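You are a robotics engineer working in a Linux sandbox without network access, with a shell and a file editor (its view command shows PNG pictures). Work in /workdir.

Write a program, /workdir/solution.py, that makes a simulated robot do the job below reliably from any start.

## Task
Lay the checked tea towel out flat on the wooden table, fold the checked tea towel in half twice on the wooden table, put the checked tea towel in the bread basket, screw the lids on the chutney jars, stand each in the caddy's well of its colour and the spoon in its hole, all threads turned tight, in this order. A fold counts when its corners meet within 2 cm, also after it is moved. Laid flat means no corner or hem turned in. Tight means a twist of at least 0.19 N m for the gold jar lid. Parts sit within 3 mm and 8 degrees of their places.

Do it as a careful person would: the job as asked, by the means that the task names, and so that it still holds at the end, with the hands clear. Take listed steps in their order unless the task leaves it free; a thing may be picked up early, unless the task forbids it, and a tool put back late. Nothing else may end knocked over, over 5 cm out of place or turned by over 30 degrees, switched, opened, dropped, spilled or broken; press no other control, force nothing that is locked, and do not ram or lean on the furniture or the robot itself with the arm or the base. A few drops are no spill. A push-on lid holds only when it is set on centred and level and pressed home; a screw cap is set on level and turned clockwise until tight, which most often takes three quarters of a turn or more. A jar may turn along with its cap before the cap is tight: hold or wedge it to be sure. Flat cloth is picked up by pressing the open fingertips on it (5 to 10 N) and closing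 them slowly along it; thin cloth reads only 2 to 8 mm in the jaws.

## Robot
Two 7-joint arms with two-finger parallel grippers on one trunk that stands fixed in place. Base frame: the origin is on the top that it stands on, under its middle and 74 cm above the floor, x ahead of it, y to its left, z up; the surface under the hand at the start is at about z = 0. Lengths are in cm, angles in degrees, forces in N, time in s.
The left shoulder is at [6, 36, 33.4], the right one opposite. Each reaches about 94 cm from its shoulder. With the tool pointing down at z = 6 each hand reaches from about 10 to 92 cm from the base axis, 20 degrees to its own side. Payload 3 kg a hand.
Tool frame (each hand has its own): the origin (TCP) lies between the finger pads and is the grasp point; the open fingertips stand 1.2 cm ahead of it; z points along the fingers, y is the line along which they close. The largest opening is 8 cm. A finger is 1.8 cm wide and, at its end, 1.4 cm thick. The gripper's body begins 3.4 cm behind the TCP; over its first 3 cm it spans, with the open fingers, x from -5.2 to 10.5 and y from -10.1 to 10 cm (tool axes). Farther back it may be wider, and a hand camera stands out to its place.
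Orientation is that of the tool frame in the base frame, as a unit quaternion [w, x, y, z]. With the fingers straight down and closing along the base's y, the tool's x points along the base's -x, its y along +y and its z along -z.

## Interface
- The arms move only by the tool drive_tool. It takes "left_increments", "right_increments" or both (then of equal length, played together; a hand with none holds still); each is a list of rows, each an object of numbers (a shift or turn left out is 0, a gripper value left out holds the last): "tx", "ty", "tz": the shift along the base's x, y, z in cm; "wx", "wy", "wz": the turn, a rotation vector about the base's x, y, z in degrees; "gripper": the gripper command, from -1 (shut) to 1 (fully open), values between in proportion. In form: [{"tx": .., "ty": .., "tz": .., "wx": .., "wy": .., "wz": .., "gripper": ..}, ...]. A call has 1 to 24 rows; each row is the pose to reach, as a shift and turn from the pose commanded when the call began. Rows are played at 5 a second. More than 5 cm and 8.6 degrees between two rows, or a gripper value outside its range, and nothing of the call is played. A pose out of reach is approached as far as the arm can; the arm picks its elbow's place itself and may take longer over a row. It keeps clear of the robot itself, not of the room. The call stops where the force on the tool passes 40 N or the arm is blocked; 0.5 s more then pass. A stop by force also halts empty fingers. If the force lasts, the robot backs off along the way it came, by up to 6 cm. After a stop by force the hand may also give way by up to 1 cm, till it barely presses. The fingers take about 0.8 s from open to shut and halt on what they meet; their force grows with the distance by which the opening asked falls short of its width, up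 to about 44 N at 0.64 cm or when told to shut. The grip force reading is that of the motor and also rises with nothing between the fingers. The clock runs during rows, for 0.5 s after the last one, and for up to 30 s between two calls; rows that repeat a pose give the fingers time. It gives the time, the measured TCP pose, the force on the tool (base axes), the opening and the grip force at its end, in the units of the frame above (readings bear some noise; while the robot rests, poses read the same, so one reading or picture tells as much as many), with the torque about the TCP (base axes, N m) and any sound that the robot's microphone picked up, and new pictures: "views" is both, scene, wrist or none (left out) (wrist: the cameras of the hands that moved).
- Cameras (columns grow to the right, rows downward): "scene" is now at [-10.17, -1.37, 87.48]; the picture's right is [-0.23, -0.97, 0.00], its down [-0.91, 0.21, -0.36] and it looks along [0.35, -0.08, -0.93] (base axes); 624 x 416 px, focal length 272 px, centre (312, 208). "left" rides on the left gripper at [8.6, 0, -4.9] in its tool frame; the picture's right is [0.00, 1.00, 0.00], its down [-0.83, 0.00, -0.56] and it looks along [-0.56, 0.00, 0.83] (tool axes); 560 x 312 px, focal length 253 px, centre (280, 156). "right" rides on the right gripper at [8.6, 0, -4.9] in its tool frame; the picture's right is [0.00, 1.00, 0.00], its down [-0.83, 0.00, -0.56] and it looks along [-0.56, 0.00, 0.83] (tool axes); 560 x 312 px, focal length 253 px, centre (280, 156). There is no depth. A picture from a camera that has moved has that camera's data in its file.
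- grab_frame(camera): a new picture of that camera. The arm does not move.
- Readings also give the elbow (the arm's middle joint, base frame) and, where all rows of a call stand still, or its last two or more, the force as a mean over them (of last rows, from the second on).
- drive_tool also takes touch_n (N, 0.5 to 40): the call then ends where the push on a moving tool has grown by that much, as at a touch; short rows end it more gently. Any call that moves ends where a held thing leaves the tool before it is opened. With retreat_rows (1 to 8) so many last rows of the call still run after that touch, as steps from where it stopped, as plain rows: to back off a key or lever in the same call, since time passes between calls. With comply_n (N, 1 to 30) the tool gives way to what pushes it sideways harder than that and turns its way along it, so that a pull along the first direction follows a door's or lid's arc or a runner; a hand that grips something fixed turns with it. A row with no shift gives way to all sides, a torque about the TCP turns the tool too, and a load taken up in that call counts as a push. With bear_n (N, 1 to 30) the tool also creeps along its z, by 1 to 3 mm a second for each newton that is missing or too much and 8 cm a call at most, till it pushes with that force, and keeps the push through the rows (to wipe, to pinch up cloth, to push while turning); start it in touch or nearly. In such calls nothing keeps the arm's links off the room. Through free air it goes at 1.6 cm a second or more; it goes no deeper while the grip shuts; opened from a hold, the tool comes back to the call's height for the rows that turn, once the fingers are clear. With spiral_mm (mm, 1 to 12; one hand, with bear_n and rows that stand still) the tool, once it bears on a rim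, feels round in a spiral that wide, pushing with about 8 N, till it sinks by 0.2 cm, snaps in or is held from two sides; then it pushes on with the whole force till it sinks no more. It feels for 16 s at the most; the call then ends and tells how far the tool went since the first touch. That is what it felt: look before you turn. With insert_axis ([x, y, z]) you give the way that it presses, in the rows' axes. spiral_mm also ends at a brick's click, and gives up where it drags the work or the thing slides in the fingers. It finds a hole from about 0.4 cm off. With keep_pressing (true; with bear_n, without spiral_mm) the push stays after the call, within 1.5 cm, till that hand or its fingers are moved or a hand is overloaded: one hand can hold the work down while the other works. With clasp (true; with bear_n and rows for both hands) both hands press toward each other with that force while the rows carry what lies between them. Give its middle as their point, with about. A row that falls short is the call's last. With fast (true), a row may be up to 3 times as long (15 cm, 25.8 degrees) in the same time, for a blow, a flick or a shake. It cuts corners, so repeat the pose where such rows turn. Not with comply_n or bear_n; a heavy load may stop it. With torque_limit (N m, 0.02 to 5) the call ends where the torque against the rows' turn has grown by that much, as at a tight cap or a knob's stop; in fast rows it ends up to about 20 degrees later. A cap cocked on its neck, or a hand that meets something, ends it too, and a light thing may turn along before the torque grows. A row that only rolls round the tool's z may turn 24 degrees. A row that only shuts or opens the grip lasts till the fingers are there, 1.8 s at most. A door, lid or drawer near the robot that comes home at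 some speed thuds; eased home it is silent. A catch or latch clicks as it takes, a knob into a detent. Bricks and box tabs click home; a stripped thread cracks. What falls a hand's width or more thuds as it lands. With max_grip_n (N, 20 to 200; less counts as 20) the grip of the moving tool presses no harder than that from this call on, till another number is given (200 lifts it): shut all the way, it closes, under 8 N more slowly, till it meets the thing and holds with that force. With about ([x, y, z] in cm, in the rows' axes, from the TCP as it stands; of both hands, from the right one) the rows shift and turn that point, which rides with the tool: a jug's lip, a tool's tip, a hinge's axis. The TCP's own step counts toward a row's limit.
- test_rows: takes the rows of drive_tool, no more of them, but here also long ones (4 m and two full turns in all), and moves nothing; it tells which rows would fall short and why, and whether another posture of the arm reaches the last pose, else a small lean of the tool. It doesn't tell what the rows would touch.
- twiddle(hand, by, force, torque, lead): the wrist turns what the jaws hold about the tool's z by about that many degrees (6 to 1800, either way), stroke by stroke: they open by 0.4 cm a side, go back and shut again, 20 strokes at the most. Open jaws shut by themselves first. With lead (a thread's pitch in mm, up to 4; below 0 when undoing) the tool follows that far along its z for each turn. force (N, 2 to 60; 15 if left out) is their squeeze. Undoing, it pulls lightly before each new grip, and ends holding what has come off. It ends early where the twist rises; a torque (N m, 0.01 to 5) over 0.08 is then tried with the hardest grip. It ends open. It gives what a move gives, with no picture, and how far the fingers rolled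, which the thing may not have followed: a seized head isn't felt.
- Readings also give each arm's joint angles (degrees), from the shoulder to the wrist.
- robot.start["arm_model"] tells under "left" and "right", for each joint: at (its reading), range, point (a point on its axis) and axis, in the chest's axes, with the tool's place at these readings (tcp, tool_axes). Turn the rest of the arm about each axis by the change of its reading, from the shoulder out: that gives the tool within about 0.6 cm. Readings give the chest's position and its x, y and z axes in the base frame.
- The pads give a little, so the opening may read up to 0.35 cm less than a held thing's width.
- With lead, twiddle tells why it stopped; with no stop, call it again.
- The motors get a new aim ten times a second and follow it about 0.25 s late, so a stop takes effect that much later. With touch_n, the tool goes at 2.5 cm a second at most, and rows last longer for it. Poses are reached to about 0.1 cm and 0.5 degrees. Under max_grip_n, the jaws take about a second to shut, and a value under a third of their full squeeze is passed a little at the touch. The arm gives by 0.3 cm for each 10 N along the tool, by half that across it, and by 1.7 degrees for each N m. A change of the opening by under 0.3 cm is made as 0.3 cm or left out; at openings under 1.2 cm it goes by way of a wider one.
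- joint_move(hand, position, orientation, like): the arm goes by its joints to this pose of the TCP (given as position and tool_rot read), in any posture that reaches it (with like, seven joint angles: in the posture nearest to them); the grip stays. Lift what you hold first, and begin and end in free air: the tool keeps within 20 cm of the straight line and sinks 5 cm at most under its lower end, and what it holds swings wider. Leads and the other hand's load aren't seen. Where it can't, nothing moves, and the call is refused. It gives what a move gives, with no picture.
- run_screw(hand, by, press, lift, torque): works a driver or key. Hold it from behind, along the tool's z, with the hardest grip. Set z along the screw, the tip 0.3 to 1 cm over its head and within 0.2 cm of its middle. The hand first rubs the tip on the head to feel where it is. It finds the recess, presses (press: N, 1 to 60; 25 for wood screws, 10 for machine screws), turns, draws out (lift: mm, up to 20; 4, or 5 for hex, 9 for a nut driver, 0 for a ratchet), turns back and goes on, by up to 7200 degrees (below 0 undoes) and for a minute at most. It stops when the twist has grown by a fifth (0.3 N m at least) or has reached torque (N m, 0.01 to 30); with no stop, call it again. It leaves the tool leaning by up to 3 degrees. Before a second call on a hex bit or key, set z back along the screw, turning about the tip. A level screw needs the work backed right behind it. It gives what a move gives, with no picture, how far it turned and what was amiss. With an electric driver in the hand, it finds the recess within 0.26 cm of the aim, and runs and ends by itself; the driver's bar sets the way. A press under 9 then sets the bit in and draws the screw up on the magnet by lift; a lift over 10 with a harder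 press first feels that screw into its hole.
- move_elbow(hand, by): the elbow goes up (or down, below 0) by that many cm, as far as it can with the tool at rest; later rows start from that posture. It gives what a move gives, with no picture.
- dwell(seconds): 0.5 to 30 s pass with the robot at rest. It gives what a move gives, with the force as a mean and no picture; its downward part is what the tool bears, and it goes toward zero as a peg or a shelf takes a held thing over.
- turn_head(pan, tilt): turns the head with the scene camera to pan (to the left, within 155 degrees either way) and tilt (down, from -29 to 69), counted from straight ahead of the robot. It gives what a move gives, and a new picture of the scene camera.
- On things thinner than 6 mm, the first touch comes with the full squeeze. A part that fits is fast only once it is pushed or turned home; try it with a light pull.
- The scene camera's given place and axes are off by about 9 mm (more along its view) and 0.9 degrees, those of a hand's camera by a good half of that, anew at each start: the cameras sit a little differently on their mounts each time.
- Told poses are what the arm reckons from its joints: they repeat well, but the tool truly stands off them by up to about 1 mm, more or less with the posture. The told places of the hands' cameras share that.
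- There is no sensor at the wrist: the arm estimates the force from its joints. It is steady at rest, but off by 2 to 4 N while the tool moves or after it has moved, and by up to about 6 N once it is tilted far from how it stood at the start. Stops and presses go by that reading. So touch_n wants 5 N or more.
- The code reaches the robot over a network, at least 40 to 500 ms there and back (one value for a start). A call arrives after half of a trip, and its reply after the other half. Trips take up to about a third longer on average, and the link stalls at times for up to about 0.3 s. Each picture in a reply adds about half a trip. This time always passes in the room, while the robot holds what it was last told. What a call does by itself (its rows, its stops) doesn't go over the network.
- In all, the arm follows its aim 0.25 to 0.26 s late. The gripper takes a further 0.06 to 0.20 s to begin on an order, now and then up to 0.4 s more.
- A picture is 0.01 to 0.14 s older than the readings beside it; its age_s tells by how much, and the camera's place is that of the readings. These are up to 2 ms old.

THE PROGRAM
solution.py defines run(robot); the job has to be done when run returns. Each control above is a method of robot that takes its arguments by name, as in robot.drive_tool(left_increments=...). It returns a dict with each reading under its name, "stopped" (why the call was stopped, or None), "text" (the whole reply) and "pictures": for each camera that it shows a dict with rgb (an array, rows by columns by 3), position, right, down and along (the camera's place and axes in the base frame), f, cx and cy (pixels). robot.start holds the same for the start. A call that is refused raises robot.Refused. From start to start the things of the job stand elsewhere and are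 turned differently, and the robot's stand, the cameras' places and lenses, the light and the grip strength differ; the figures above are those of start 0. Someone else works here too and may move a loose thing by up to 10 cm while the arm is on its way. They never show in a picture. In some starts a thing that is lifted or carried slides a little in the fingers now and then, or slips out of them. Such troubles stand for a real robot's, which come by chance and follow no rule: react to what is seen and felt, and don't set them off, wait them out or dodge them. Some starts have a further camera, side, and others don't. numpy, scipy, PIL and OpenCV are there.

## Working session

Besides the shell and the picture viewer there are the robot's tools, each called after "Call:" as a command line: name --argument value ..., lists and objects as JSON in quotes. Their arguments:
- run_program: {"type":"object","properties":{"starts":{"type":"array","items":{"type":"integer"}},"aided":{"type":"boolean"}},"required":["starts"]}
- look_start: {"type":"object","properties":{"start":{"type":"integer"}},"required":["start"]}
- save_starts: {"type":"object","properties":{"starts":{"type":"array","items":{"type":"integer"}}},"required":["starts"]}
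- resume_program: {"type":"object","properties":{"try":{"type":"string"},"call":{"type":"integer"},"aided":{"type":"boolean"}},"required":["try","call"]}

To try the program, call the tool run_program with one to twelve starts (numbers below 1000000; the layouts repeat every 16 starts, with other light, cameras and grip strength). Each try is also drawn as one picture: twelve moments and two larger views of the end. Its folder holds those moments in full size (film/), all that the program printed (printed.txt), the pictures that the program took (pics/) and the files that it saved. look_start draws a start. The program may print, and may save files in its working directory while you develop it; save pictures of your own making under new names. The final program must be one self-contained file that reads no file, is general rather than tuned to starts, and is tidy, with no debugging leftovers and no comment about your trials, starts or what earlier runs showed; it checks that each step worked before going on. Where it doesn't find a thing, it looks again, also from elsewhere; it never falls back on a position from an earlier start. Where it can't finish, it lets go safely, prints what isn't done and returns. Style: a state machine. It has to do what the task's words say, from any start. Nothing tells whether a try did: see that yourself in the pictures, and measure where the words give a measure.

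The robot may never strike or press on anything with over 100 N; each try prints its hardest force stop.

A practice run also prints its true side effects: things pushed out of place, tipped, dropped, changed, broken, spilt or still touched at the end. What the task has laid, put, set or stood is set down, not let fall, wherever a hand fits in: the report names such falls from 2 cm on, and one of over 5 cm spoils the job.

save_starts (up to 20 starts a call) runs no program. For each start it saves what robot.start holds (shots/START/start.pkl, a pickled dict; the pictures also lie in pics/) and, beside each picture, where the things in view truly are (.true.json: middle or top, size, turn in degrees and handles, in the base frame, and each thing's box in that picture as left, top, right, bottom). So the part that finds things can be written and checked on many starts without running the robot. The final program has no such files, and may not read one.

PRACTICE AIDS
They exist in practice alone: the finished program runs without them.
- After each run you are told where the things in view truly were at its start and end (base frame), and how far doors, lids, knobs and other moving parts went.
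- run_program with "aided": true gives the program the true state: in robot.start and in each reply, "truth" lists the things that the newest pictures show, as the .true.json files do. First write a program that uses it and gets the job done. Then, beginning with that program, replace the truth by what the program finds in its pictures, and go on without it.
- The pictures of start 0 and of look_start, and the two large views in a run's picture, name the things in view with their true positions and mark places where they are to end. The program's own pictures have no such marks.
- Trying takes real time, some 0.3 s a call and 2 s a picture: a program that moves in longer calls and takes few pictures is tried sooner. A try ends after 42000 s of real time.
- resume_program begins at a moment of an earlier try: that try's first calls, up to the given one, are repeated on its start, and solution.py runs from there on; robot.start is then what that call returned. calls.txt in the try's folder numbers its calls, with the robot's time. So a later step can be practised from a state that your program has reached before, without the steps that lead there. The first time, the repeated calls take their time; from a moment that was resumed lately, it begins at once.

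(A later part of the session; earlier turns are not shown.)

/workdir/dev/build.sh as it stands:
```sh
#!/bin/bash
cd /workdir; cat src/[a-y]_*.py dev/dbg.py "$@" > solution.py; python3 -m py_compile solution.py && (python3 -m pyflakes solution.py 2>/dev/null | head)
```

```bash
cd /workdir; cat src/h_jars.py | head -320
```

```text
# ---------------------------------------------------------------- the jars and the spoon

BENCH = vec(22, 10)  # about the middle between the tray and the caddy
LOOKOUTS = [(BENCH + shift, 36) for shift in ((0, 0), (6, -9), (7, 7), (-4, -5), (18, 0))]  # place and height of the camera
FAR_LOOKOUTS = [(vec(*xy), 36) for xy in ((44, 24), (58, 14), (38, -12), (28, 28), (36, -28))]
FREE_SPOTS = [vec(42, 5), vec(45, 15), vec(39, -8)]  # where a fallen lid or jar is set down
LID_OPENING = 6.5
THREAD_DEPTH = 0.23  # a lid sinks at least this far as it runs down its thread
SPOON_GRIP_HEIGHT, SPOON_LEAN = 8.3, -40.0
SPOON_WAITS = pose((55, 37), 11, 35, SPOON_LEAN)
OPEN, CAPPED, TIGHT, STOOD = "open", "capped", "tight", "stood"


class JarWork:
    """States for the jars and the spoon. Each one returns the state that follows.

    The spoon stands too close to the jars for a hand to work on them, so the left hand takes it
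    first and holds it aside while the right hand closes the jars and stands them in the caddy.
    """

    def __init__(self, worker):
        self.worker = worker
        self.caddy = None
        self.jars = dict.fromkeys(COLOURS, BENCH)  # the middles of the jars that are known to stand
        self.stage = dict.fromkeys(COLOURS, OPEN)
        self.lids = []  # (middle, level of the top) of the loose lids that are known to lie flat
        self.lid_faces = UP  # which way the top of a stray lid is thought to face
        self.loose_height = {}  # colour: the hand's height while it bore on the lid before the first turn
        self.holder = None
        self.spoon_tip = None  # where the held spoon's tip is from the TCP, ahead and to the left
        self.spoon_grasp = None  # the pose at which the left hand took the spoon
        self.spoon_turn = 0.0  # how far that was turned from square to its bowl
        self.spoon_lean = SPOON_LEAN  # the hand's lean that holds the spoon upright
        self.spoon_stood = False
        self.spoon_slant = np.zeros(2)  # how far its bowl then is from over the hole
        self.colour = COLOURS[0]  # the jar that is being worked on
        self.taken_at = None  # the pose at which the right hand took what it holds

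    def undone(self):
        steps = [f"screwing the lid on the {c} jar" for c in COLOURS if self.stage[c] in (OPEN, CAPPED)]
        steps += [f"standing the {c} jar in its well" for c in COLOURS if self.stage[c] != STOOD]
        return steps + ([] if self.spoon_stood and not self.spoon_leans() else ["standing the spoon upright in its hole"])

    # ---- looking

    def search_all(self, hand, finders, lookouts=LOOKOUTS):
        """Looks down from one place after another until each finder has seen what it is after; returns what they saw."""
        found = [None] * len(finders)
        for xy, height in lookouts:
            with contextlib.suppress(Setback):
                view = self.worker.look_down(hand, xy, height, -26.0)
                found = [find(view) if seen is None else seen for find, seen in zip(finders, found)]
            if all(seen is not None for seen in found):
                break
        return found

    def search(self, hand, find, what, lookouts=LOOKOUTS):
        found, = self.search_all(hand, [find], lookouts)
        if found is None:
            raise Setback(f"{what} is not to be seen")
        return found

    def calibrate_cameras(self):
        """Learns how each hand's camera sits, from views of the caddy at several turns and heights."""
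        worker = self.worker
        worker.move(left=[pose((45, 10), 32, -20), PARKED["left"]], right=PARKED["right"])
        for hand, side in (("right", 1), ("left", -1)):
            worker.lenses[hand].mount = np.zeros(6)
            self.caddy = Caddy(*self.search(hand, lambda view: find_empty_wells(view, BENCH, 25), "the caddy"))
            sightings = []
            for yaw, ahead, height, lean in ((140, 0, 23, -22), (105, 5, 34, -30), (90, -3, 23, -24),
                                             (40, -9, 24, -12), (10, 4, 34, -32), (-25, 0, 23, -30)):
                goal = view_pose(self.caddy.centre + ahead * toward(side * yaw), height, side * yaw, lean)
                path = worker.route(hand, goal, 16.0)
                if path is not None:
                    worker.move(**{hand: path})
                    view = worker.view(hand)
                    wells = find_empty_wells(view, self.caddy.centre, 12)
                    sightings += [] if wells is None else [(view, np.array(wells))]
            if len(sightings) < 3 or calibrate(worker.lenses[hand], sightings) > 0.25:
                raise Setback(f"the {hand} camera's views of the caddy don't agree")
            worker.park(hand)

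    def take_stock(self):
        """Notes where the caddy and the jars are, and forgets lids that are no longer where they were."""
        finders = [partial(self.jar_in, colour=c, reach=30 if self.stage[c] == OPEN else 1.5) for c in self.jars]
        finders += [partial(find_lid, near=xy, top=top, reach=1.5) for xy, top in self.lids]
        caddy, *places = self.search_all("right", [self.caddy_in] + finders)
        self.lids = [(xy, top) for xy, (_, top) in zip(places[len(self.jars):], self.lids) if xy is not None]
        for colour, xy in list(zip(self.jars, places)):
            if xy is not None:
                self.jars[colour] = xy
            elif self.stage[colour] == CAPPED:
                self.stage[colour] = OPEN
            elif self.stage[colour] != OPEN:
                del self.jars[colour]
            if self.stage[colour] in (TIGHT, STOOD):
                self.stage[colour] = STOOD if xy is not None and norm(xy - self.caddy.wells[colour]) < 1.0 else TIGHT
        if not self.misses_lid() and any(seen is None for seen in [caddy] + places):
            raise Setback("a jar or the caddy is not to be seen")

    def known_lids(self):
        return self.lids + [(xy, TRAY_FLOOR + CLOSED_JAR_HEIGHT) for c, xy in self.jars.items() if self.stage[c] != OPEN]

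    def misses_lid(self):
        return len(self.known_lids()) < len(COLOURS)

    def caddy_in(self, view):
        """Notes and returns the caddy, from its empty wells and from the lids of the jars in it; None if it isn't seen."""
        options = [[], []]
        for places, (colour, near) in zip(options, self.caddy.wells.items()):
            if self.stage[colour] != STOOD:
                places += [find_well(view, xy) for xy in find_discs(view, colour, WELL_FLOOR, 2.1, near, 14)]
            if self.stage[colour] in (TIGHT, STOOD):
                places += find_lids(view, near, WELL_FLOOR + CLOSED_JAR_HEIGHT, 14)
        caddies = [Caddy(green, red) for green, red in itertools.product(*options)
                   if green is not None and red is not None and abs(norm(red - green) - 2 * WELL_OFFSET) < 0.5]
        caddies = [caddy for caddy in caddies if caddy.along @ self.caddy.along > 0.5]
        if not caddies:
            return None
        self.caddy = min(caddies, key=lambda caddy: norm(caddy.centre - self.caddy.centre))
        return self.caddy

    def find_caddy(self, hand):
        self.search(hand, self.caddy_in, "the caddy", [(self.caddy.centre, 24)] + LOOKOUTS)

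    def jar_in(self, view, colour, reach=2.0):
        if self.stage[colour] == OPEN:
            return find_open_jar(view, colour, self.jars[colour], reach, self.caddy)
        return find_lid(view, self.jars[colour], TRAY_FLOOR + CLOSED_JAR_HEIGHT, reach)

    def find_jar(self):
        """Measures where the jar that is being worked on stands, from straight above it."""
        jar = self.jar_in(self.worker.look_down("right", self.jars[self.colour], 21, over=11), self.colour)
        if jar is None:
            raise Setback(f"the {self.colour} jar is no longer where it was")
        self.jars[self.colour] = jar
        return jar

    def look_at_stray(self):
        """The middle of a lid that has gone astray, the way its top faces, and the colour of its jar if it is on one."""
        worker, known, views = self.worker, self.known_lids(), []
        spot = self.search("right", partial(find_stray, known=known), "a lid", LOOKOUTS + FAR_LOOKOUTS)
        for ahead, left, lean in ((2, 11, -26), (10, 0, -40), (2, -11, -26), (-9, 0, 0)):
            with contextlib.suppress(OutOfReach):
                worker.travel("right", [view_pose(spot + ahead * toward(yaw) + left * toward(yaw + 90), 25, yaw, lean)
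                                        for yaw in (70, 35, 105, 0)], over=15, opening=8.0)
                views.append(worker.view("right"))
        found = measure_stray(views, known)
        if found is None:
            raise Setback("the stray lid cannot be made out")
        middle, axis = found
        axes = [axis * np.sign(axis[2])] if abs(axis[2]) > 0.4 else [axis, -axis]
        lost = [colour for colour in COLOURS if colour not in self.jars]
        if not lost or middle[2] < LID_RADIUS - 0.7:
            return middle, max(axes, key=lambda axis: axis @ self.lid_faces), None
        return middle, *max(itertools.product(axes, lost), key=lambda choice: chutney_under(views, middle, *choice))

    def posts(self, but=vec(np.inf, 0)):
        """What stands on the table, as upright posts, leaving out the thing at `but`."""
        posts = [(*xy, LID_RADIUS, 6.3) for xy in self.jars.values()] + [(*xy, LID_RADIUS, z) for xy, z in self.lids]
        posts = [post for post in posts if norm(post[:2] - but) > 1.5]
        if norm(self.holder - but) > 1.5:
            posts.append((*self.holder, 1.2, HOLDER_TOP))
        if norm(self.caddy.centre - but) > 6.5:
            posts += [(*(self.caddy.centre + d * self.caddy.along), 4.4, CADDY_TOP) for d in (-4, 0, 4)]
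        return posts

    def holds_spoon(self):
        return self.spoon_tip is not None and self.worker.holds("left", 0.4, 1.2)

    def spoon_leans(self):
        return norm(self.spoon_slant) > 0.33

    # ---- states

    def get_ready(self):
        def both_lids(view):
            lids = [(xy, TRAY_FLOOR + LID_HEIGHT) for xy in find_lids(view, BENCH, TRAY_FLOOR + LID_HEIGHT, 30)]
            return lids if len(lids) == len(COLOURS) else None

        self.calibrate_cameras()
        self.lids = self.search("right", both_lids, "a lid")
        self.take_stock()
        self.worker.park("right")
        self.worker.posts["tray"] = [(*xy, *size) for xy in self.jars.values() for size in ((5.0, 2.7), (2.7, 5.7))]

    def choose_step(self):
        if self.spoon_stood:
            return self.check_result
        if not self.holds_spoon():
            return self.take_spoon if self.spoon_grasp is None else self.pick_up_spoon
        if all(stage == STOOD for stage in self.stage.values()):
            return self.stand_spoon
        self.worker.raise_elbows(*HANDS)
        if not self.misses_lid():
            self.take_stock()
        if self.misses_lid():
            return self.set_upright
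        for stage, state, order in ((CAPPED, self.screw_lid, COLOURS), (OPEN, self.cap_jar, COLOURS),
                                    (TIGHT, self.stand_jar, COLOURS[::-1])):
            for self.colour in order:
                if self.stage[self.colour] == stage:
                    return state
        return self.choose_step

    def take_spoon(self):
        worker = self.worker
        worker.park("left")
        self.take_stock()
        worker.park("right")
        self.holder = self.search("left", lambda view: find_spoon(view, BENCH, 22, self.caddy), "the spoon")
        square = nearest_turn(heading(self.jars["green"] - self.jars["red"]) - 90, -90, 180)
        yaws = sorted(range(-130, -45, 3), key=lambda yaw: abs(yaw - square) / 100 - min(1.0, clearance(
            pose(self.holder, SPOON_GRIP_HEIGHT, yaw, SPOON_LEAN), 3, self.posts(self.holder))))
        looks = [view_pose(self.holder + 6.5 * toward(yaw), 26, yaw, SPOON_LEAN) for yaw in yaws]
        yaw = worker.travel("left", looks, SPOON_TOP + 4, opening=3.0)[3]
        foot = find_spoon(worker.view("left"), self.holder, 2.5, self.caddy)
        if foot is None:
            raise Setback("the spoon is no longer where it was")

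        grasp = self.reach_for_spoon(pose(foot, SPOON_GRIP_HEIGHT, yaw, SPOON_LEAN))
        self.holder, self.spoon_tip, self.spoon_turn, self.spoon_lean = foot, np.zeros(2), yaw - square, SPOON_LEAN
        worker.move(left=shifted(grasp, z=3), step=1.0)
        worker.move(left=[shifted(grasp, z=7), view_pose(foot, grasp[2] + 16.3, yaw, SPOON_LEAN)], step=2.5)
        socket = find_hole(worker.view("left"), foot, HOLDER_TOP)
        offset = (foot if socket is None else socket) - grasp[:2]
        self.spoon_tip = vec(offset @ toward(yaw), offset @ toward(yaw + 90))
        worker.move(left=[pose((40, 22), 16, yaw, SPOON_LEAN), SPOON_WAITS], step=3.0)
        return self.choose_step

    def reach_for_spoon(self, grasp):
        """Takes the standing spoon by its stem; returns the hand's pose."""
        worker, before = self.worker, backed_off(grasp, 5)
        worker.move(left=[at_height(before, SPOON_TOP + 4), before], opening=3.0)
        if not worker.move(left=grasp, step=1.5, touch_n=8):
            worker.move(left=before)
            raise Setback("something is in the way to the spoon")
        return self.close_on_spoon()

    def close_on_spoon(self):
        worker = self.worker
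        worker.grip("left", 0, max_grip_n=30)
        if not worker.holds("left", 0.4, 1.2):
            self.let_go_of_spoon()
            raise Setback("the fingers missed the spoon")
        self.spoon_grasp = worker.pose("left")
        return self.spoon_grasp

    def let_go_of_spoon(self):
        self.spoon_tip = None
        for opening in (1.2, 3.0):
            self.worker.grip("left", opening)
        away = backed_off(self.worker.pose("left"), 4.5)
        self.worker.move(left=[away, at_height(away, SPOON_TOP + 4)], step=2.0)

    def pick_up_spoon(self):
        """Takes the fallen spoon aslant, so that the wrist can turn it upright. Without room for that, it is moved first."""
        worker, self.spoon_tip = self.worker, None
        worker.park("right")
        worker.move(left=at_height(worker.pose("left"), 20), opening=3.0)
        try:
            tip, bowl = self.search("left", find_fallen_spoon, "the spoon", [(vec(55, 32), 36), (vec(40, 22), 34)] + LOOKOUTS)
        except Setback:
            return self.check_result if set(self.stage.values()) == {STOOD} else self.take_spoon
        middle, across = (tip + bowl)[:2] / 2, left_of(unit(bowl - tip))
        ends = measure_spoon([worker.look_down("left", middle + side * across, 24, over=12) for side in (-4.5, 4.5)])
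        if ends is None:
            raise Setback("the spoon is no longer where it was")
        above = worker.travel("left", [shifted(p, z=1.5) for p in self.spoon_grasps(*ends)], over=12, opening=2.4, step=3.0)
        worker.feel_down("left", above[2] - 2.6, step=0.25)
        worker.move(left=shifted(worker.pose("left"), z=0.12))
        grasp = self.close_on_spoon()
        worker.move(left=shifted(grasp, z=7), step=1.5)
        if grasp[4] > SPOON_LEAN:
            yaw = nearest_turn(grasp[3] - heading(bowl - tip) - 120, -45)
            worker.travel("left", pose((50, 30), grasp[2] + 1.5, yaw, grasp[4]), over=grasp[2] + 7, step=3.0)
            worker.feel_down("left", FINGERTIP, step=0.3)
            self.let_go_of_spoon()
            return self.pick_up_spoon
        self.spoon_tip = vec(contact_height(grasp, 0) - STEM_RADIUS + 0.15, 0)
        self.spoon_turn, self.spoon_lean = 0.0, grasp[4] + 90
        worker.travel("left", SPOON_WAITS, over=grasp[2] + 7, step=3.0)
        return self.choose_step

    def spoon_grasps(self, tip, bowl):
        """The grasps of a lying spoon that leave room for the hand, the best first."""
        axis, grasps = unit(bowl - tip), []
        aslant = [(SPOON_LEAN - 5, SPOON_GRIP_HEIGHT - TRAY_FLOOR, 0)] if abs(axis[2]) < 0.05 else []
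        for lean, along, turn in aslant + list(itertools.product((0, -20, 20), (6.5, 4, 8.3, 1.5), (0, 180))):
            point = tip + along * axis
            p = pose(point, 0, nearest_turn(heading(axis) + turn, mid_yaw("left", point)), lean)
            grasps.append(at_height(p, point[2] - STEM_RADIUS + contact_height(p, 0)))
        grasps = [p for p in grasps if min(clearance(p, 2.4, self.posts()), room_at_back(p)) > 0.2]
        if not grasps:
            raise Setback("there is no room for the hand at the spoon")
        return grasps

    def take_lid(self, lid, top):
        """Takes a lid by its rim with the right hand, at a turn and lean that keep clear of its neighbours."""
        worker, posts, z = self.worker, self.posts(lid), top + 0.1
        middle = mid_yaw("right", lid)
        grasps = [pose(lid, z, yaw, lean) for yaw in np.arange(middle - 130, middle + 101, 10) for lean in (0, 12, 20)]
        grasps.sort(key=lambda g: abs(g[3] - 110) / 300 + g[4] / 100 - min(0.8, clearance(g, LID_OPENING, posts)))
        worker.travel("right", HUB["right"], over=12, opening=LID_OPENING)
        grasp = next((g for g in grasps[:40] if worker.reaches("right", [at_height(g, z + 9), g])), None)
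        if grasp is None:
            raise Setback("the lid is out of reach")
        worker.move(right=at_height(grasp, z + 9))
        lid = find_lid(worker.view("right"), lid, top, reach=1.2)
        if lid is None:
            raise Setback("the lid is no longer where it was")
        worker.move(right=pose(lid, z + 5, *grasp[3:]))
        if worker.feel_down("right", z + 0.8, step=1.0) > z + 1.0 or worker.feel_down("right", z - 0.5, step=0.25) > z + 0.75:
            raise Setback("the fingers did not get down beside the lid")
        worker.move(right=shifted(worker.pose("right"), z=0.1))
        self.close_on("lid")
```

```bash
cd /workdir; cat src/h_jars.py | tail -n +321
```

```text
    def close_on(self, what):
        self.worker.grip("right", 0, max_grip_n=200)
        if not self.worker.holds("right", 4.9, 5.7):
            raise Setback(f"the fingers missed the {what}")
        self.taken_at = self.worker.pose("right")

    def let_go(self, z):
        self.worker.grip("right", LID_OPENING + 0.3)
        self.taken_at = None
        self.worker.lift("right", z)

    def cap_jar(self):
        worker = self.worker
        self.lids.sort(key=lambda found: norm(found[0] - self.jars[self.colour]))
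        lid, top = self.lids[0]
        self.take_lid(lid, top)
        del self.lids[0]
        worker.lift("right", top + 8, step=2.0)
        lean, rest = self.taken_at[4], self.taken_at[2] - top + TRAY_FLOOR + JAR_HEIGHT + 0.7
        jar = self.find_jar()
        worker.travel("right", [pose(jar, rest + 1.8, yaw, lean) for yaw in (90, 50, 130)], over=10)
        if worker.feel_down("right", rest - 1.0, step=0.3) > rest + 0.2:  # it stands on the neck's rim
            worker.play({"right": [{"tz": 0.0}] * 2}, bear_n=10, spiral_mm=4, insert_axis=[0.0, 0.0, -1.0])
        if not rest - 0.9 < worker.pose("right")[2] < rest + 1.4:
            raise Setback("the lid did not come to rest on the jar")
        self.stage[self.colour] = CAPPED
        self.loose_height.pop(self.colour, None)
        self.let_go(11)
        return self.screw_lid

    def press_on_lid(self, jar):
        """Sets the open fingertips on the lid and bears on it; returns the hand's height."""
        worker, lowest = self.worker, CLOSED_JAR_HEIGHT + FINGERTIP
        starts = [pose(jar, lowest + 2.4, mid_yaw("right", jar) + turn) for turn in (135, 100, 60)]
        worker.travel("right", starts, over=lowest + 2.4, opening=3.6)
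        if not lowest - 0.4 < worker.feel_down("right", lowest - 0.5, step=0.4) < lowest + 1.9:
            raise Setback("the fingertips did not meet the lid")
        worker.play({"right": [{"tz": 0.0}] * 6}, bear_n=30)
        return worker.pose("right")[2]

    def turn_lid(self, jar, angle):
        """Turns the lid while the press keeps the jar from turning along, then eases off."""
        worker, sign = self.worker, math.copysign(1, angle)
        worker.play({"right": [{"wz": sign * 10.0 * i} for i in range(1, 5)]}, bear_n=30)
        drift, count = jar - worker.pose("right")[:2], math.ceil((abs(angle) - 40) / 13)
        rows = [{"wz": (angle - sign * 40) * i / count, "tx": drift[0] * min(1, i / 4), "ty": drift[1] * min(1, i / 4)}
                for i in range(1, count + 1)]
        worker.play({"right": rows}, bear_n=30)

    def ease_off(self):
        self.worker.play({"right": [{"tz": z} for z in (0.5, 1.0, 2.4)]})

    def screw_lid(self):
        """Runs the lid down its thread, then turns on under a firm press till the jar slips on its base."""
        jar = self.find_jar()
        loose = self.loose_height.setdefault(self.colour, self.press_on_lid(jar))
        for stroke, angle in enumerate((-235, -235, -235, -235)):
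            self.turn_lid(jar, angle)
            self.ease_off()
            if loose - self.press_on_lid(jar) > THREAD_DEPTH and stroke > 0:
                self.turn_lid(jar, -60)
                self.worker.play({"right": [{"tz": -0.2, "wz": -6.0 * i} for i in range(-1, 9) if i]})
                self.ease_off()
                self.stage[self.colour] = TIGHT if self.holds_spoon() else CAPPED  # a slipping spoon cuts a stroke short
                return self.choose_step
        self.ease_off()
        return self.reseat_lid

    def reseat_lid(self):
        """Undoes a lid that would not run down, lifts it off and sets it on anew."""
        worker, jar = self.worker, self.find_jar()
        for _ in range(3):
            worker.travel("right", pose(jar, 9.3, mid_yaw("right", jar) - 110), over=9.3, opening=3.6)
            worker.feel_down("right", CLOSED_JAR_HEIGHT + FINGERTIP - 0.5, step=0.4)
            self.turn_lid(jar, 200)
            self.ease_off()
        self.lids.append((self.find_jar(), TRAY_FLOOR + JAR_HEIGHT + 0.7))
        self.stage[self.colour] = OPEN
        return self.cap_jar

    def stand_jar(self):
        worker = self.worker
        self.find_caddy("right")
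        jar, well = self.find_jar(), self.caddy.wells[self.colour]
        posts, z = self.posts(jar), TRAY_FLOOR + CLOSED_JAR_HEIGHT - 1.0
        across = nearest_turn(self.caddy.yaw + 90, 160, 180)
        yaws = sorted(np.arange(across - 180, across + 41, 10), key=lambda yaw: abs(yaw - across) / 300 - min(
            0.8, clearance(pose(jar, z, yaw), LID_OPENING, posts)))
        worker.travel("right", [pose(jar, z + 4, yaw) for yaw in yaws], over=z + 4, opening=LID_OPENING)
        if worker.feel_down("right", z, step=1.0) > z + 0.4:
            raise Setback("the fingers did not get down beside the jar")
        self.close_on("jar")
        del self.jars[self.colour]

        seated = self.taken_at[2] - TRAY_FLOOR + WELL_FLOOR
        path = self.way_to_well(jar, well, seated + 3.3, across)
        worker.lift("right", path[0][2], step=1.5)
        worker.move(right=path, step=2.5)
        for force in (6, 9, 13, 17):
            if worker.feel_down("right", seated - 0.7, step=0.35, force=force) < seated + 0.3:
                break
        if worker.pose("right")[2] > seated + 1.2:
            raise Setback("the jar did not slide into its well")
        worker.move(right=shifted(worker.pose("right"), z=0.1))
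        self.let_go(12)
        view = worker.look_down("right", well, 21, over=12)
        if find_lid(view, well, WELL_FLOOR + CLOSED_JAR_HEIGHT, reach=1.0) is None:
            raise Setback("the jar does not stand in its well")
        self.jars[self.colour], self.stage[self.colour] = well, STOOD
        return self.choose_step

    def way_to_well(self, jar, well, z, across):
        """Poses that carry a jar low round the other jar, or else over it."""
        other, = self.jars.values()
        side = toward(self.caddy.yaw) * math.copysign(1, (jar - well) @ toward(self.caddy.yaw))
        for corners in ([well + 7 * side], [jar - 7 * side, well + 7 * side]):
            points = [jar] + corners + [well]
            line = np.concatenate([np.linspace(a, b, 20) for a, b in zip(points, points[1:])])
            if np.linalg.norm(line - other, axis=1).min() > 2 * LID_RADIUS + 1.0:
                break
        else:
            points, z = [jar, well], z + 3.6
        return [pose(jar, z, self.taken_at[3])] + [pose(xy, z, across) for xy in points[1:]]

    def set_upright(self):
        """Finds a lid or a closed jar that has gone astray. Unless it is upright, it is turned toward that at a free spot."""
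        worker = self.worker
        middle, axis, colour = self.look_at_stray()
        if colour and 4.0 < middle[2] < 6.1 and (at_free_spot(middle) or norm(middle[:2] - self.caddy.wells[colour]) < 0.8):
            self.jars[colour] = middle[:2]
            return self.choose_step
        if not colour and middle[2] < 1.9 and at_free_spot(middle):
            middle, axis = with_height(middle[:2], LID_HEIGHT / 2), -UP
            worker.travel("right", [pose(middle, 4.5, yaw) for yaw in (75, 50, 100)], over=13, opening=0)
            hollow = worker.feel_down("right", FINGERTIP + 0.4, step=0.25) < FINGERTIP + 0.8
            worker.lift("right", 9)
            if not hollow:
                self.lids.append((middle[:2], LID_HEIGHT))
                return self.choose_step
        grasp, end = self.go_over_stray(middle, axis, (CLOSED_JAR_HEIGHT if colour else LID_HEIGHT) - LID_HEIGHT / 2)
        if worker.feel_down("right", grasp[2], step=0.4) > grasp[2] + 1.0:
            raise Setback("the fingers did not get down beside the stray lid")
        self.close_on("stray lid")
        worker.lift("right", 13, step=2.0)
        ends = [pose(spot, end[2], yaw, end[4]) for spot in FREE_SPOTS for yaw in (75, 50, 100)]
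        worker.travel("right", [shifted(p, z=1.5) for p in ends if clearance(p, 8.0, self.posts()) > 1], over=13, step=3.0)
        worker.feel_down("right", end[2] - 1.2, step=0.25)
        worker.move(right=shifted(worker.pose("right"), z=0.1))
        self.lid_faces = (rotation(worker.pose("right")) * rotation(grasp).inv()).apply(axis)
        worker.grip("right", 5.9)
        self.let_go(13)
        return self.set_upright

    def go_over_stray(self, middle, axis, rest, opening=7.2):
        """Brings the right hand over the best grasp of a stray lid whose middle rests at this height when it is upright.

        Returns the grasp and the pose for setting it down: upright if the hand can lean that far, else on its side or as it is.
        """
        plans, posts = [], self.posts(middle[:2])
        floor = 0.1 if at_free_spot(middle) else 1.4  # elsewhere the tray may be below
        lowest = max(0.0, middle[2] - LID_RADIUS * norm(axis[:2]) - LID_HEIGHT / 2 * abs(axis[2])) * (rest < 1)
        for yaw, lean in itertools.product(mid_yaw("right", middle) + np.arange(-130, 131, 10), range(-62, 37, 2)):
            askew = abs(axis[:2] @ toward(yaw + 90))
            tilt = math.degrees(math.atan2(axis[:2] @ toward(yaw), axis[2]))
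            grasp = pose(middle, 0, yaw, lean)
            grasp[2] = max(middle[2], lowest + contact_height(grasp, 0))
            if askew > 0.3 or room_below(grasp) < floor or room_at_back(grasp) < 0.3:
                continue
            cramped = 0.7 - min(0.7, clearance(grasp, 7.2, posts))
            for quarters, short in itertools.product(range(3), (0, 3, 6)):
                end = pose(middle, 0, yaw, lean + tilt - math.copysign(90 * quarters + short, tilt))
                end[2] = max(LID_RADIUS if quarters == 1 else rest, contact_height(end, 0))
                if abs(end[4]) < 63 and room_below(end) > 0.1:
                    plans.append((quarters + 2 * cramped + askew + short / 20 + (lean ** 2 + end[4] ** 2) / 2e4, grasp, end))
                    break
        for _, grasp, end in sorted(plans, key=lambda plan: plan[0])[:120:2]:
            path = self.worker.route("right", shifted(grasp, z=4.5), 14.0)
            if path is not None and self.worker.reaches("right", path + [grasp]):
                self.worker.move(right=path, opening=opening, step=3.0)
                return grasp, end
        raise OutOfReach("the right hand cannot get at the stray lid")

    def yaw_at_hole(self):
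        """Brings the left hand near the caddy; returns the yaw at which it holds the spoon there."""
        worker, hole = self.worker, self.caddy.hole
        worker.travel("left", pose((38, 20), 17, -90, SPOON_LEAN), over=17, step=3.0)
        for yaw in sorted(range(-150, -45, 3), key=lambda yaw: abs(yaw - self.caddy.yaw - self.spoon_turn)):
            path = [view_pose(hole, 25.5, yaw, SPOON_LEAN), pose(hole, SPOON_GRIP_HEIGHT, yaw, self.spoon_lean)]
            if worker.reaches("left", path):
                return yaw
        raise Setback("the spoon's hole is out of reach")

    def stand_spoon(self):
        worker = self.worker
        worker.park("right")
        seated, yaw = SPOON_GRIP_HEIGHT - TRAY_FLOOR + WELL_FLOOR, self.yaw_at_hole()
        for height in (34, 25.5):
            beside = self.caddy.hole + 2.0 * toward(yaw + 90) * (self.spoon_lean > 0)  # where the spoon would hide it
            worker.travel("left", view_pose(beside, height, yaw, SPOON_LEAN), over=16, step=3.0)
            view = worker.view("left")
            caddy = self.caddy_in(view)
        if caddy is None:
            raise Setback("the caddy is not to be seen")
        seen = find_hole(view, caddy.hole, CADDY_TOP - 0.1)
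        self.lower_spoon(caddy.hole if seen is None else (caddy.hole + seen) / 2, yaw, seated, CADDY_TOP - WELL_FLOOR)
        self.spoon_stood = True
        return self.check_result

    def lower_spoon(self, hole, yaw, seated, depth):
        """Feels the spoon's tip into a hole of this depth, lets go and draws the hand away.

        The spoon may have slid down in the fingers; then only a comparison of several places tells where the hole is.
        """
        worker, felt = self.worker, []
        aim = hole - self.spoon_tip[0] * toward(yaw) - self.spoon_tip[1] * toward(yaw + 90)
        places = [aim] + [aim + r * toward(yaw + a) for r in (0.3, 0.6) for a in (0, 180, 90, 270, 45, 225)]

        def feel_at(xy):
            clear = min(felt, default=seated + 1.2) + depth + 0.3
            worker.lift("left", clear, step=1.0)
            worker.move(left=pose(xy, clear, yaw, self.spoon_lean), step=2.0)
            return worker.feel_down("left", seated - 0.5, step=0.3)

        worker.move(left=pose(aim, seated + 8, yaw, self.spoon_lean), step=2.5)
        for xy in places:
            felt.append(feel_at(xy))
            if min(felt) < max(seated + depth - 0.4, max(felt) - 1.2):
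                break
        else:
            worker.lift("left", 17)
            raise Setback("the spoon did not find its hole")
        z = felt[-1] if felt[-1] == min(felt) else feel_at(places[np.argmin(felt)])
        worker.move(left=pose(aim, z + 0.1, yaw, self.spoon_lean), step=0.3)
        self.let_go_of_spoon()

    def check_result(self):
        self.find_caddy("left")
        bowl = find_bowl(self.worker.look_down("left", self.caddy.hole, 28, over=17), self.caddy.hole)
        self.spoon_stood = bowl is not None
        if not self.spoon_stood:
            raise Setback("the spoon does not stand in its hole")
        self.spoon_slant = bowl - self.caddy.hole
        return self.straighten_spoon if self.spoon_leans() else None

    def straighten_spoon(self):
        """Takes the spoon where it leans in its hole, and tips it upright."""
        worker, hole, height = self.worker, self.caddy.hole, SPOON_GRIP_HEIGHT - TRAY_FLOOR
        yaw = self.yaw_at_hole()
        ahead = self.spoon_slant @ toward(yaw)
        self.reach_for_spoon(pose(hole + ahead * toward(yaw), WELL_FLOOR + height, yaw, SPOON_LEAN))
        worker.move(left=pose(hole, worker.pose("left")[2] + 0.05, yaw, SPOON_LEAN + math.degrees(ahead / height)), step=0.2)
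        self.let_go_of_spoon()
        return self.check_result

    def recover(self):
        """Puts back what the right hand still holds, and gets it clear."""
        worker = self.worker
        if self.taken_at is not None and worker.holds("right", 4.5, 5.7):
            worker.travel("right", shifted(self.taken_at, z=2.5), over=self.taken_at[2] + 7, step=2.5)
            worker.feel_down("right", self.taken_at[2] - 1.0, step=0.4)
        if worker.pose("right")[2] < 12:
            self.let_go(12)
        self.taken_at = None

    def put_spoon_back(self):
        """Frees the left hand if it still holds the spoon."""
        worker = self.worker
        if not worker.holds("left", 0.4, 1.2) or self.spoon_grasp is None:
            return
        worker.park("right")
        worker.travel("left", shifted(self.spoon_grasp, z=4), over=17, step=3.0)
        if self.spoon_grasp[2] > SPOON_GRIP_HEIGHT - 0.5:
            self.lower_spoon(self.holder, self.spoon_grasp[3], SPOON_GRIP_HEIGHT, HOLDER_TOP - TRAY_FLOOR)
        else:
            worker.feel_down("left", FINGERTIP, step=0.3)
            self.let_go_of_spoon()


def at_free_spot(p):
    return min(norm(p[:2] - spot) for spot in FREE_SPOTS) < 4


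def backed_off(p, distance):
    """The pose that lies this far back along the fingers."""
    return np.r_[p[:3] - distance * rotation(p).apply([0, 0, 1]), p[3:]]
```

```bash
cd /workdir; ls runs | tail -14; cat runs/208_start99/printed.txt | head -60; echo; cat runs/208_start92/printed.txt; cat dev/pl.py; cat dev/fb.sh; ls dev
```

```text
206_start81
207_start81
208_start116
208_start89
208_start90
208_start91
208_start92
208_start93
208_start94
208_start95
208_start96
208_start97
208_start98
208_start99
smooth_in_basket: the right hand fell short of [31.0, -63.6, 4.3, -37.3, 0.0, 0.0]
fetch: the right hand fell short of [40.0, -24.9, 15.1, 16.2, 0.0, -0.0]
survey: the towel is not to be seen
cap_jar: the right hand cannot reach [27.7, 22.0, 13.2, 45.0, -22.0, 0.0]
set_upright: a lid is not to be seen
set_upright: a lid is not to be seen
set_upright: a lid is not to be seen
set_upright: a lid is not to be seen
set_upright: a lid is not to be seen
set_upright: a lid is not to be seen
set_upright: a lid is not to be seen
set_upright: a lid is not to be seen
set_upright: a lid is not to be seen
set_upright: a lid is not to be seen
set_upright: a lid is not to be seen
set_upright: a lid is not to be seen
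set_upright: a lid is not to be seen
set_upright: a lid is not to be seen
set_upright: a lid is not to be seen
set_upright: a lid is not to be seen
Not done: screwing the lid on the red jar; standing the green jar in its well; standing the red jar in its well; standing the spoon upright in its hole.

The job is done.
import glob,json,os,sys
# pl.py rundir from to : list the pictures between two calls
d='runs/'+sys.argv[1]; a,b=int(sys.argv[2]),int(sys.argv[3])
T={int(l.split()[0]):float(l.split()[1]) for l in open(d+'/calls.txt') if l[0].isdigit()}
fs=sorted(glob.glob(d+'/pics/*.json'),key=lambda f:int(os.path.basename(f).split('_')[0]))
for f in fs:
    n=os.path.basename(f)[:-5]; k=int(n.split('_')[0])
    if a<=k<=b: print(n, 't%d'%T.get(k,0), [round(x) for x in json.load(open(f))['position']], end=' | ')
print()
#!/bin/bash
cd /workdir; dev/build.sh dev/clib.py dev/flib.py src/z_main.py dev/full.py "$@"
L
bk.py
build.sh
c1.py
cam.py
clib.py
crops.py
cyc.py
data.py
dbg.py
drag.py
e1.py
e2.py
e3.py
ed.py
env.py
f2.py
f2pics.py
f3.py
f4.py
f5.py
f6.py
f7.py
f8.py
f9.py
fb.sh
first.py
flib.py
fold.py
fs.py
fs2.py
fs3.py
full.py
g1.py
g2.py
h6.pkl
j1.py
j2.py
j3.py
j4.py
j5.py
k1.py
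k2.py
k7.py
kin.py
l.sh
l6.pkl
last.py
last.sh
leaf.py
lg.sh
lib0.py
lid.py
lid2.py
lint.py
ls.sh
m2.py
m3.py
m6.pkl
mont.py
montr.py
mv.py
o.sh
off.py
p.sh
pl.py
q1.py
q2.py
q3.py
qlib.py
r.sh
r1.py
r2.py
r3.py
r4.py
r5.py
rb.sh
reach.py
resume.txt
sc.py
seq.py
shelf.py
shots.py
side.py
slib.py
spy.py
t1.py
t10.py
t11.py
t11lib.py
t12.py
t13.py
t14.py
t15.py
t16.py
t17.py
t18.py
t19.py
t2.py
t20.py
t21.py
t22.py
t22lib.py
t23.py
t24.py
t25.py
t26.py
t27.py
t28.py
t29.py
t3.py
t4.py
t5.py
t6.py
t7.py
t8.py
t9.py
tidy.sh
tp.py
trace.py
trail.py
tri.py
tri2.py
turn.py
v1.py
v10.py
v2.py
v20.py
v21.py
v22.py
v23.py
v24.py
v25.py
v3.py
v4.py
v5.py
v6.py
v7.py
v8.py
v9.py
variant.txt
x1.py
zoom.py
```

```bash
cd /workdir; ls runs/208_start99; head -5 runs/208_start99/calls.txt; grep -n "joint_move\|move_elbow" runs/208_start99/calls.txt | head -60; cat dev/kin.py | head -60
```

```text
calls.txt
film
film.png
pics
printed.txt
solution.py
1 4.2 s drive_tool
2 4.3 s test_rows
3 8.3 s drive_tool
4 8.6 s grab_frame
5 8.7 s test_rows
25:25 28.4 s move_elbow
49:49 51.5 s move_elbow
58:58 62.1 s move_elbow
123:123 195.9 s joint_move
124:124 196.8 s move_elbow
149:149 254.0 s joint_move
150:150 254.8 s move_elbow
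183:183 316.4 s move_elbow
271:271 486.2 s move_elbow
292:292 522.6 s move_elbow
315:315 556.7 s move_elbow
335:335 569.7 s move_elbow
341:341 575.5 s move_elbow
347:347 580.8 s move_elbow
353:353 585.8 s move_elbow
364:364 596.3 s move_elbow
372:372 618.2 s joint_move
373:373 619.1 s move_elbow
397:397 676.8 s move_elbow
436:436 771.0 s joint_move
437:437 771.9 s move_elbow
493:493 899.5 s joint_move
494:494 900.3 s move_elbow
519:519 959.1 s joint_move
520:520 960.0 s move_elbow
553:553 1028.9 s move_elbow
649:649 1204.4 s move_elbow
666:666 1236.1 s move_elbow
680:680 1256.2 s move_elbow
681:681 1257.0 s move_elbow
736:736 1341.2 s move_elbow
737:737 1342.8 s move_elbow
773:773 1365.8 s move_elbow
774:774 1366.9 s move_elbow
795:795 1368.9 s move_elbow
796:796 1369.8 s move_elbow
804:804 1382.1 s move_elbow
805:805 1383.0 s move_elbow
826:826 1384.9 s move_elbow
827:827 1385.8 s move_elbow
848:848 1387.8 s move_elbow
849:849 1388.6 s move_elbow
870:870 1390.6 s move_elbow
871:871 1391.5 s move_elbow
892:892 1393.5 s move_elbow
893:893 1394.3 s move_elbow
914:914 1396.3 s move_elbow
915:915 1397.2 s move_elbow
936:936 1399.1 s move_elbow
937:937 1400.0 s move_elbow
958:958 1402.0 s move_elbow
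959:959 1402.9 s move_elbow
980:980 1404.8 s move_elbow
981:981 1405.7 s move_elbow
1002:1002 1407.7 s move_elbow
1003:1003 1408.5 s move_elbow
1024:1024 1410.5 s move_elbow
1025:1025 1411.4 s move_elbow
1046:1046 1413.4 s move_elbow
1047:1047 1414.2 s move_elbow
import numpy as np, pickle
from scipy.spatial.transform import Rotation as Rot
from scipy.optimize import least_squares
st=pickle.load(open('/workdir/shots/0/start.pkl','rb'))
AM=st['arm_model']; CH=np.array([0,0,33.4])
def rotm(a,t):
    K=np.array([[0,-a[2],a[1]],[a[2],0,-a[0]],[-a[1],a[0],0]]); return np.eye(3)+np.sin(t)*K+(1-np.cos(t))*K@K
def fk(h,q):
    m=AM[h]; R=np.eye(3); t=np.zeros(3); pts=[]; axs=[]
    for i in range(7):
        a=np.array(m['axis'][i]); a=a/np.linalg.norm(a); p=np.array(m['point'][i])
        pts.append(R@p+t+CH); axs.append(R@a)
        Ri=rotm(a,np.radians(q[i]-m['at'][i]))
        t=R@(p-Ri@p)+t; R=R@Ri
    return R@np.array(m['tcp'])+t+CH, R@np.array(m['tool_axes']).T, np.array(pts), np.array(axs)
def ik(h,p,R,q0,margin=3,w=0.002):
    rg=np.array(AM[h]['range']); lo=rg[:,0]+margin; hi=rg[:,1]-margin
    q0=np.clip(q0,lo+.01,hi-.01)
    def f(q):
        pp,RR,_,_=fk(h,q)
        return np.r_[pp-p, 20*Rot.from_matrix(RR@R.T).as_rotvec(), w*(q-q0)]
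    r=least_squares(f,q0,bounds=(lo,hi))
    return r.x, np.linalg.norm(r.fun[:6])
def down(yaw=0.0, lean=0.0, roll=0.0):
    return (Rot.from_euler('z', yaw, degrees=True) * Rot.from_euler('y', -lean, degrees=True) * Rot.from_euler('x', roll, degrees=True)* Rot.from_quat([0, 1, 0, 0]))
if __name__=='__main__':
    print(fk('left',[45.3, -32.5, 14.5, 170.9, 23.4, 50.0, 40.3])[:3])
    print(fk('right',[-22.3, -98.8, 72.8, 173.7, 76.3, 91.7, -16.0])[:3])
    for z in (1,6,12,20,30,40):
        s=''
        for r in (16,20,22,24,26,28,30,32,34,70,75,80):
            q,e=ik('right',np.array([6+r,-36,z]),down().as_matrix(),np.array([0,10,0,150,0,30,0.]))
            s+=f' r{r}:{e:.1f}({q[1]:.0f},{q[3]:.0f},{q[4]:.0f})'
        print(z,s)
```

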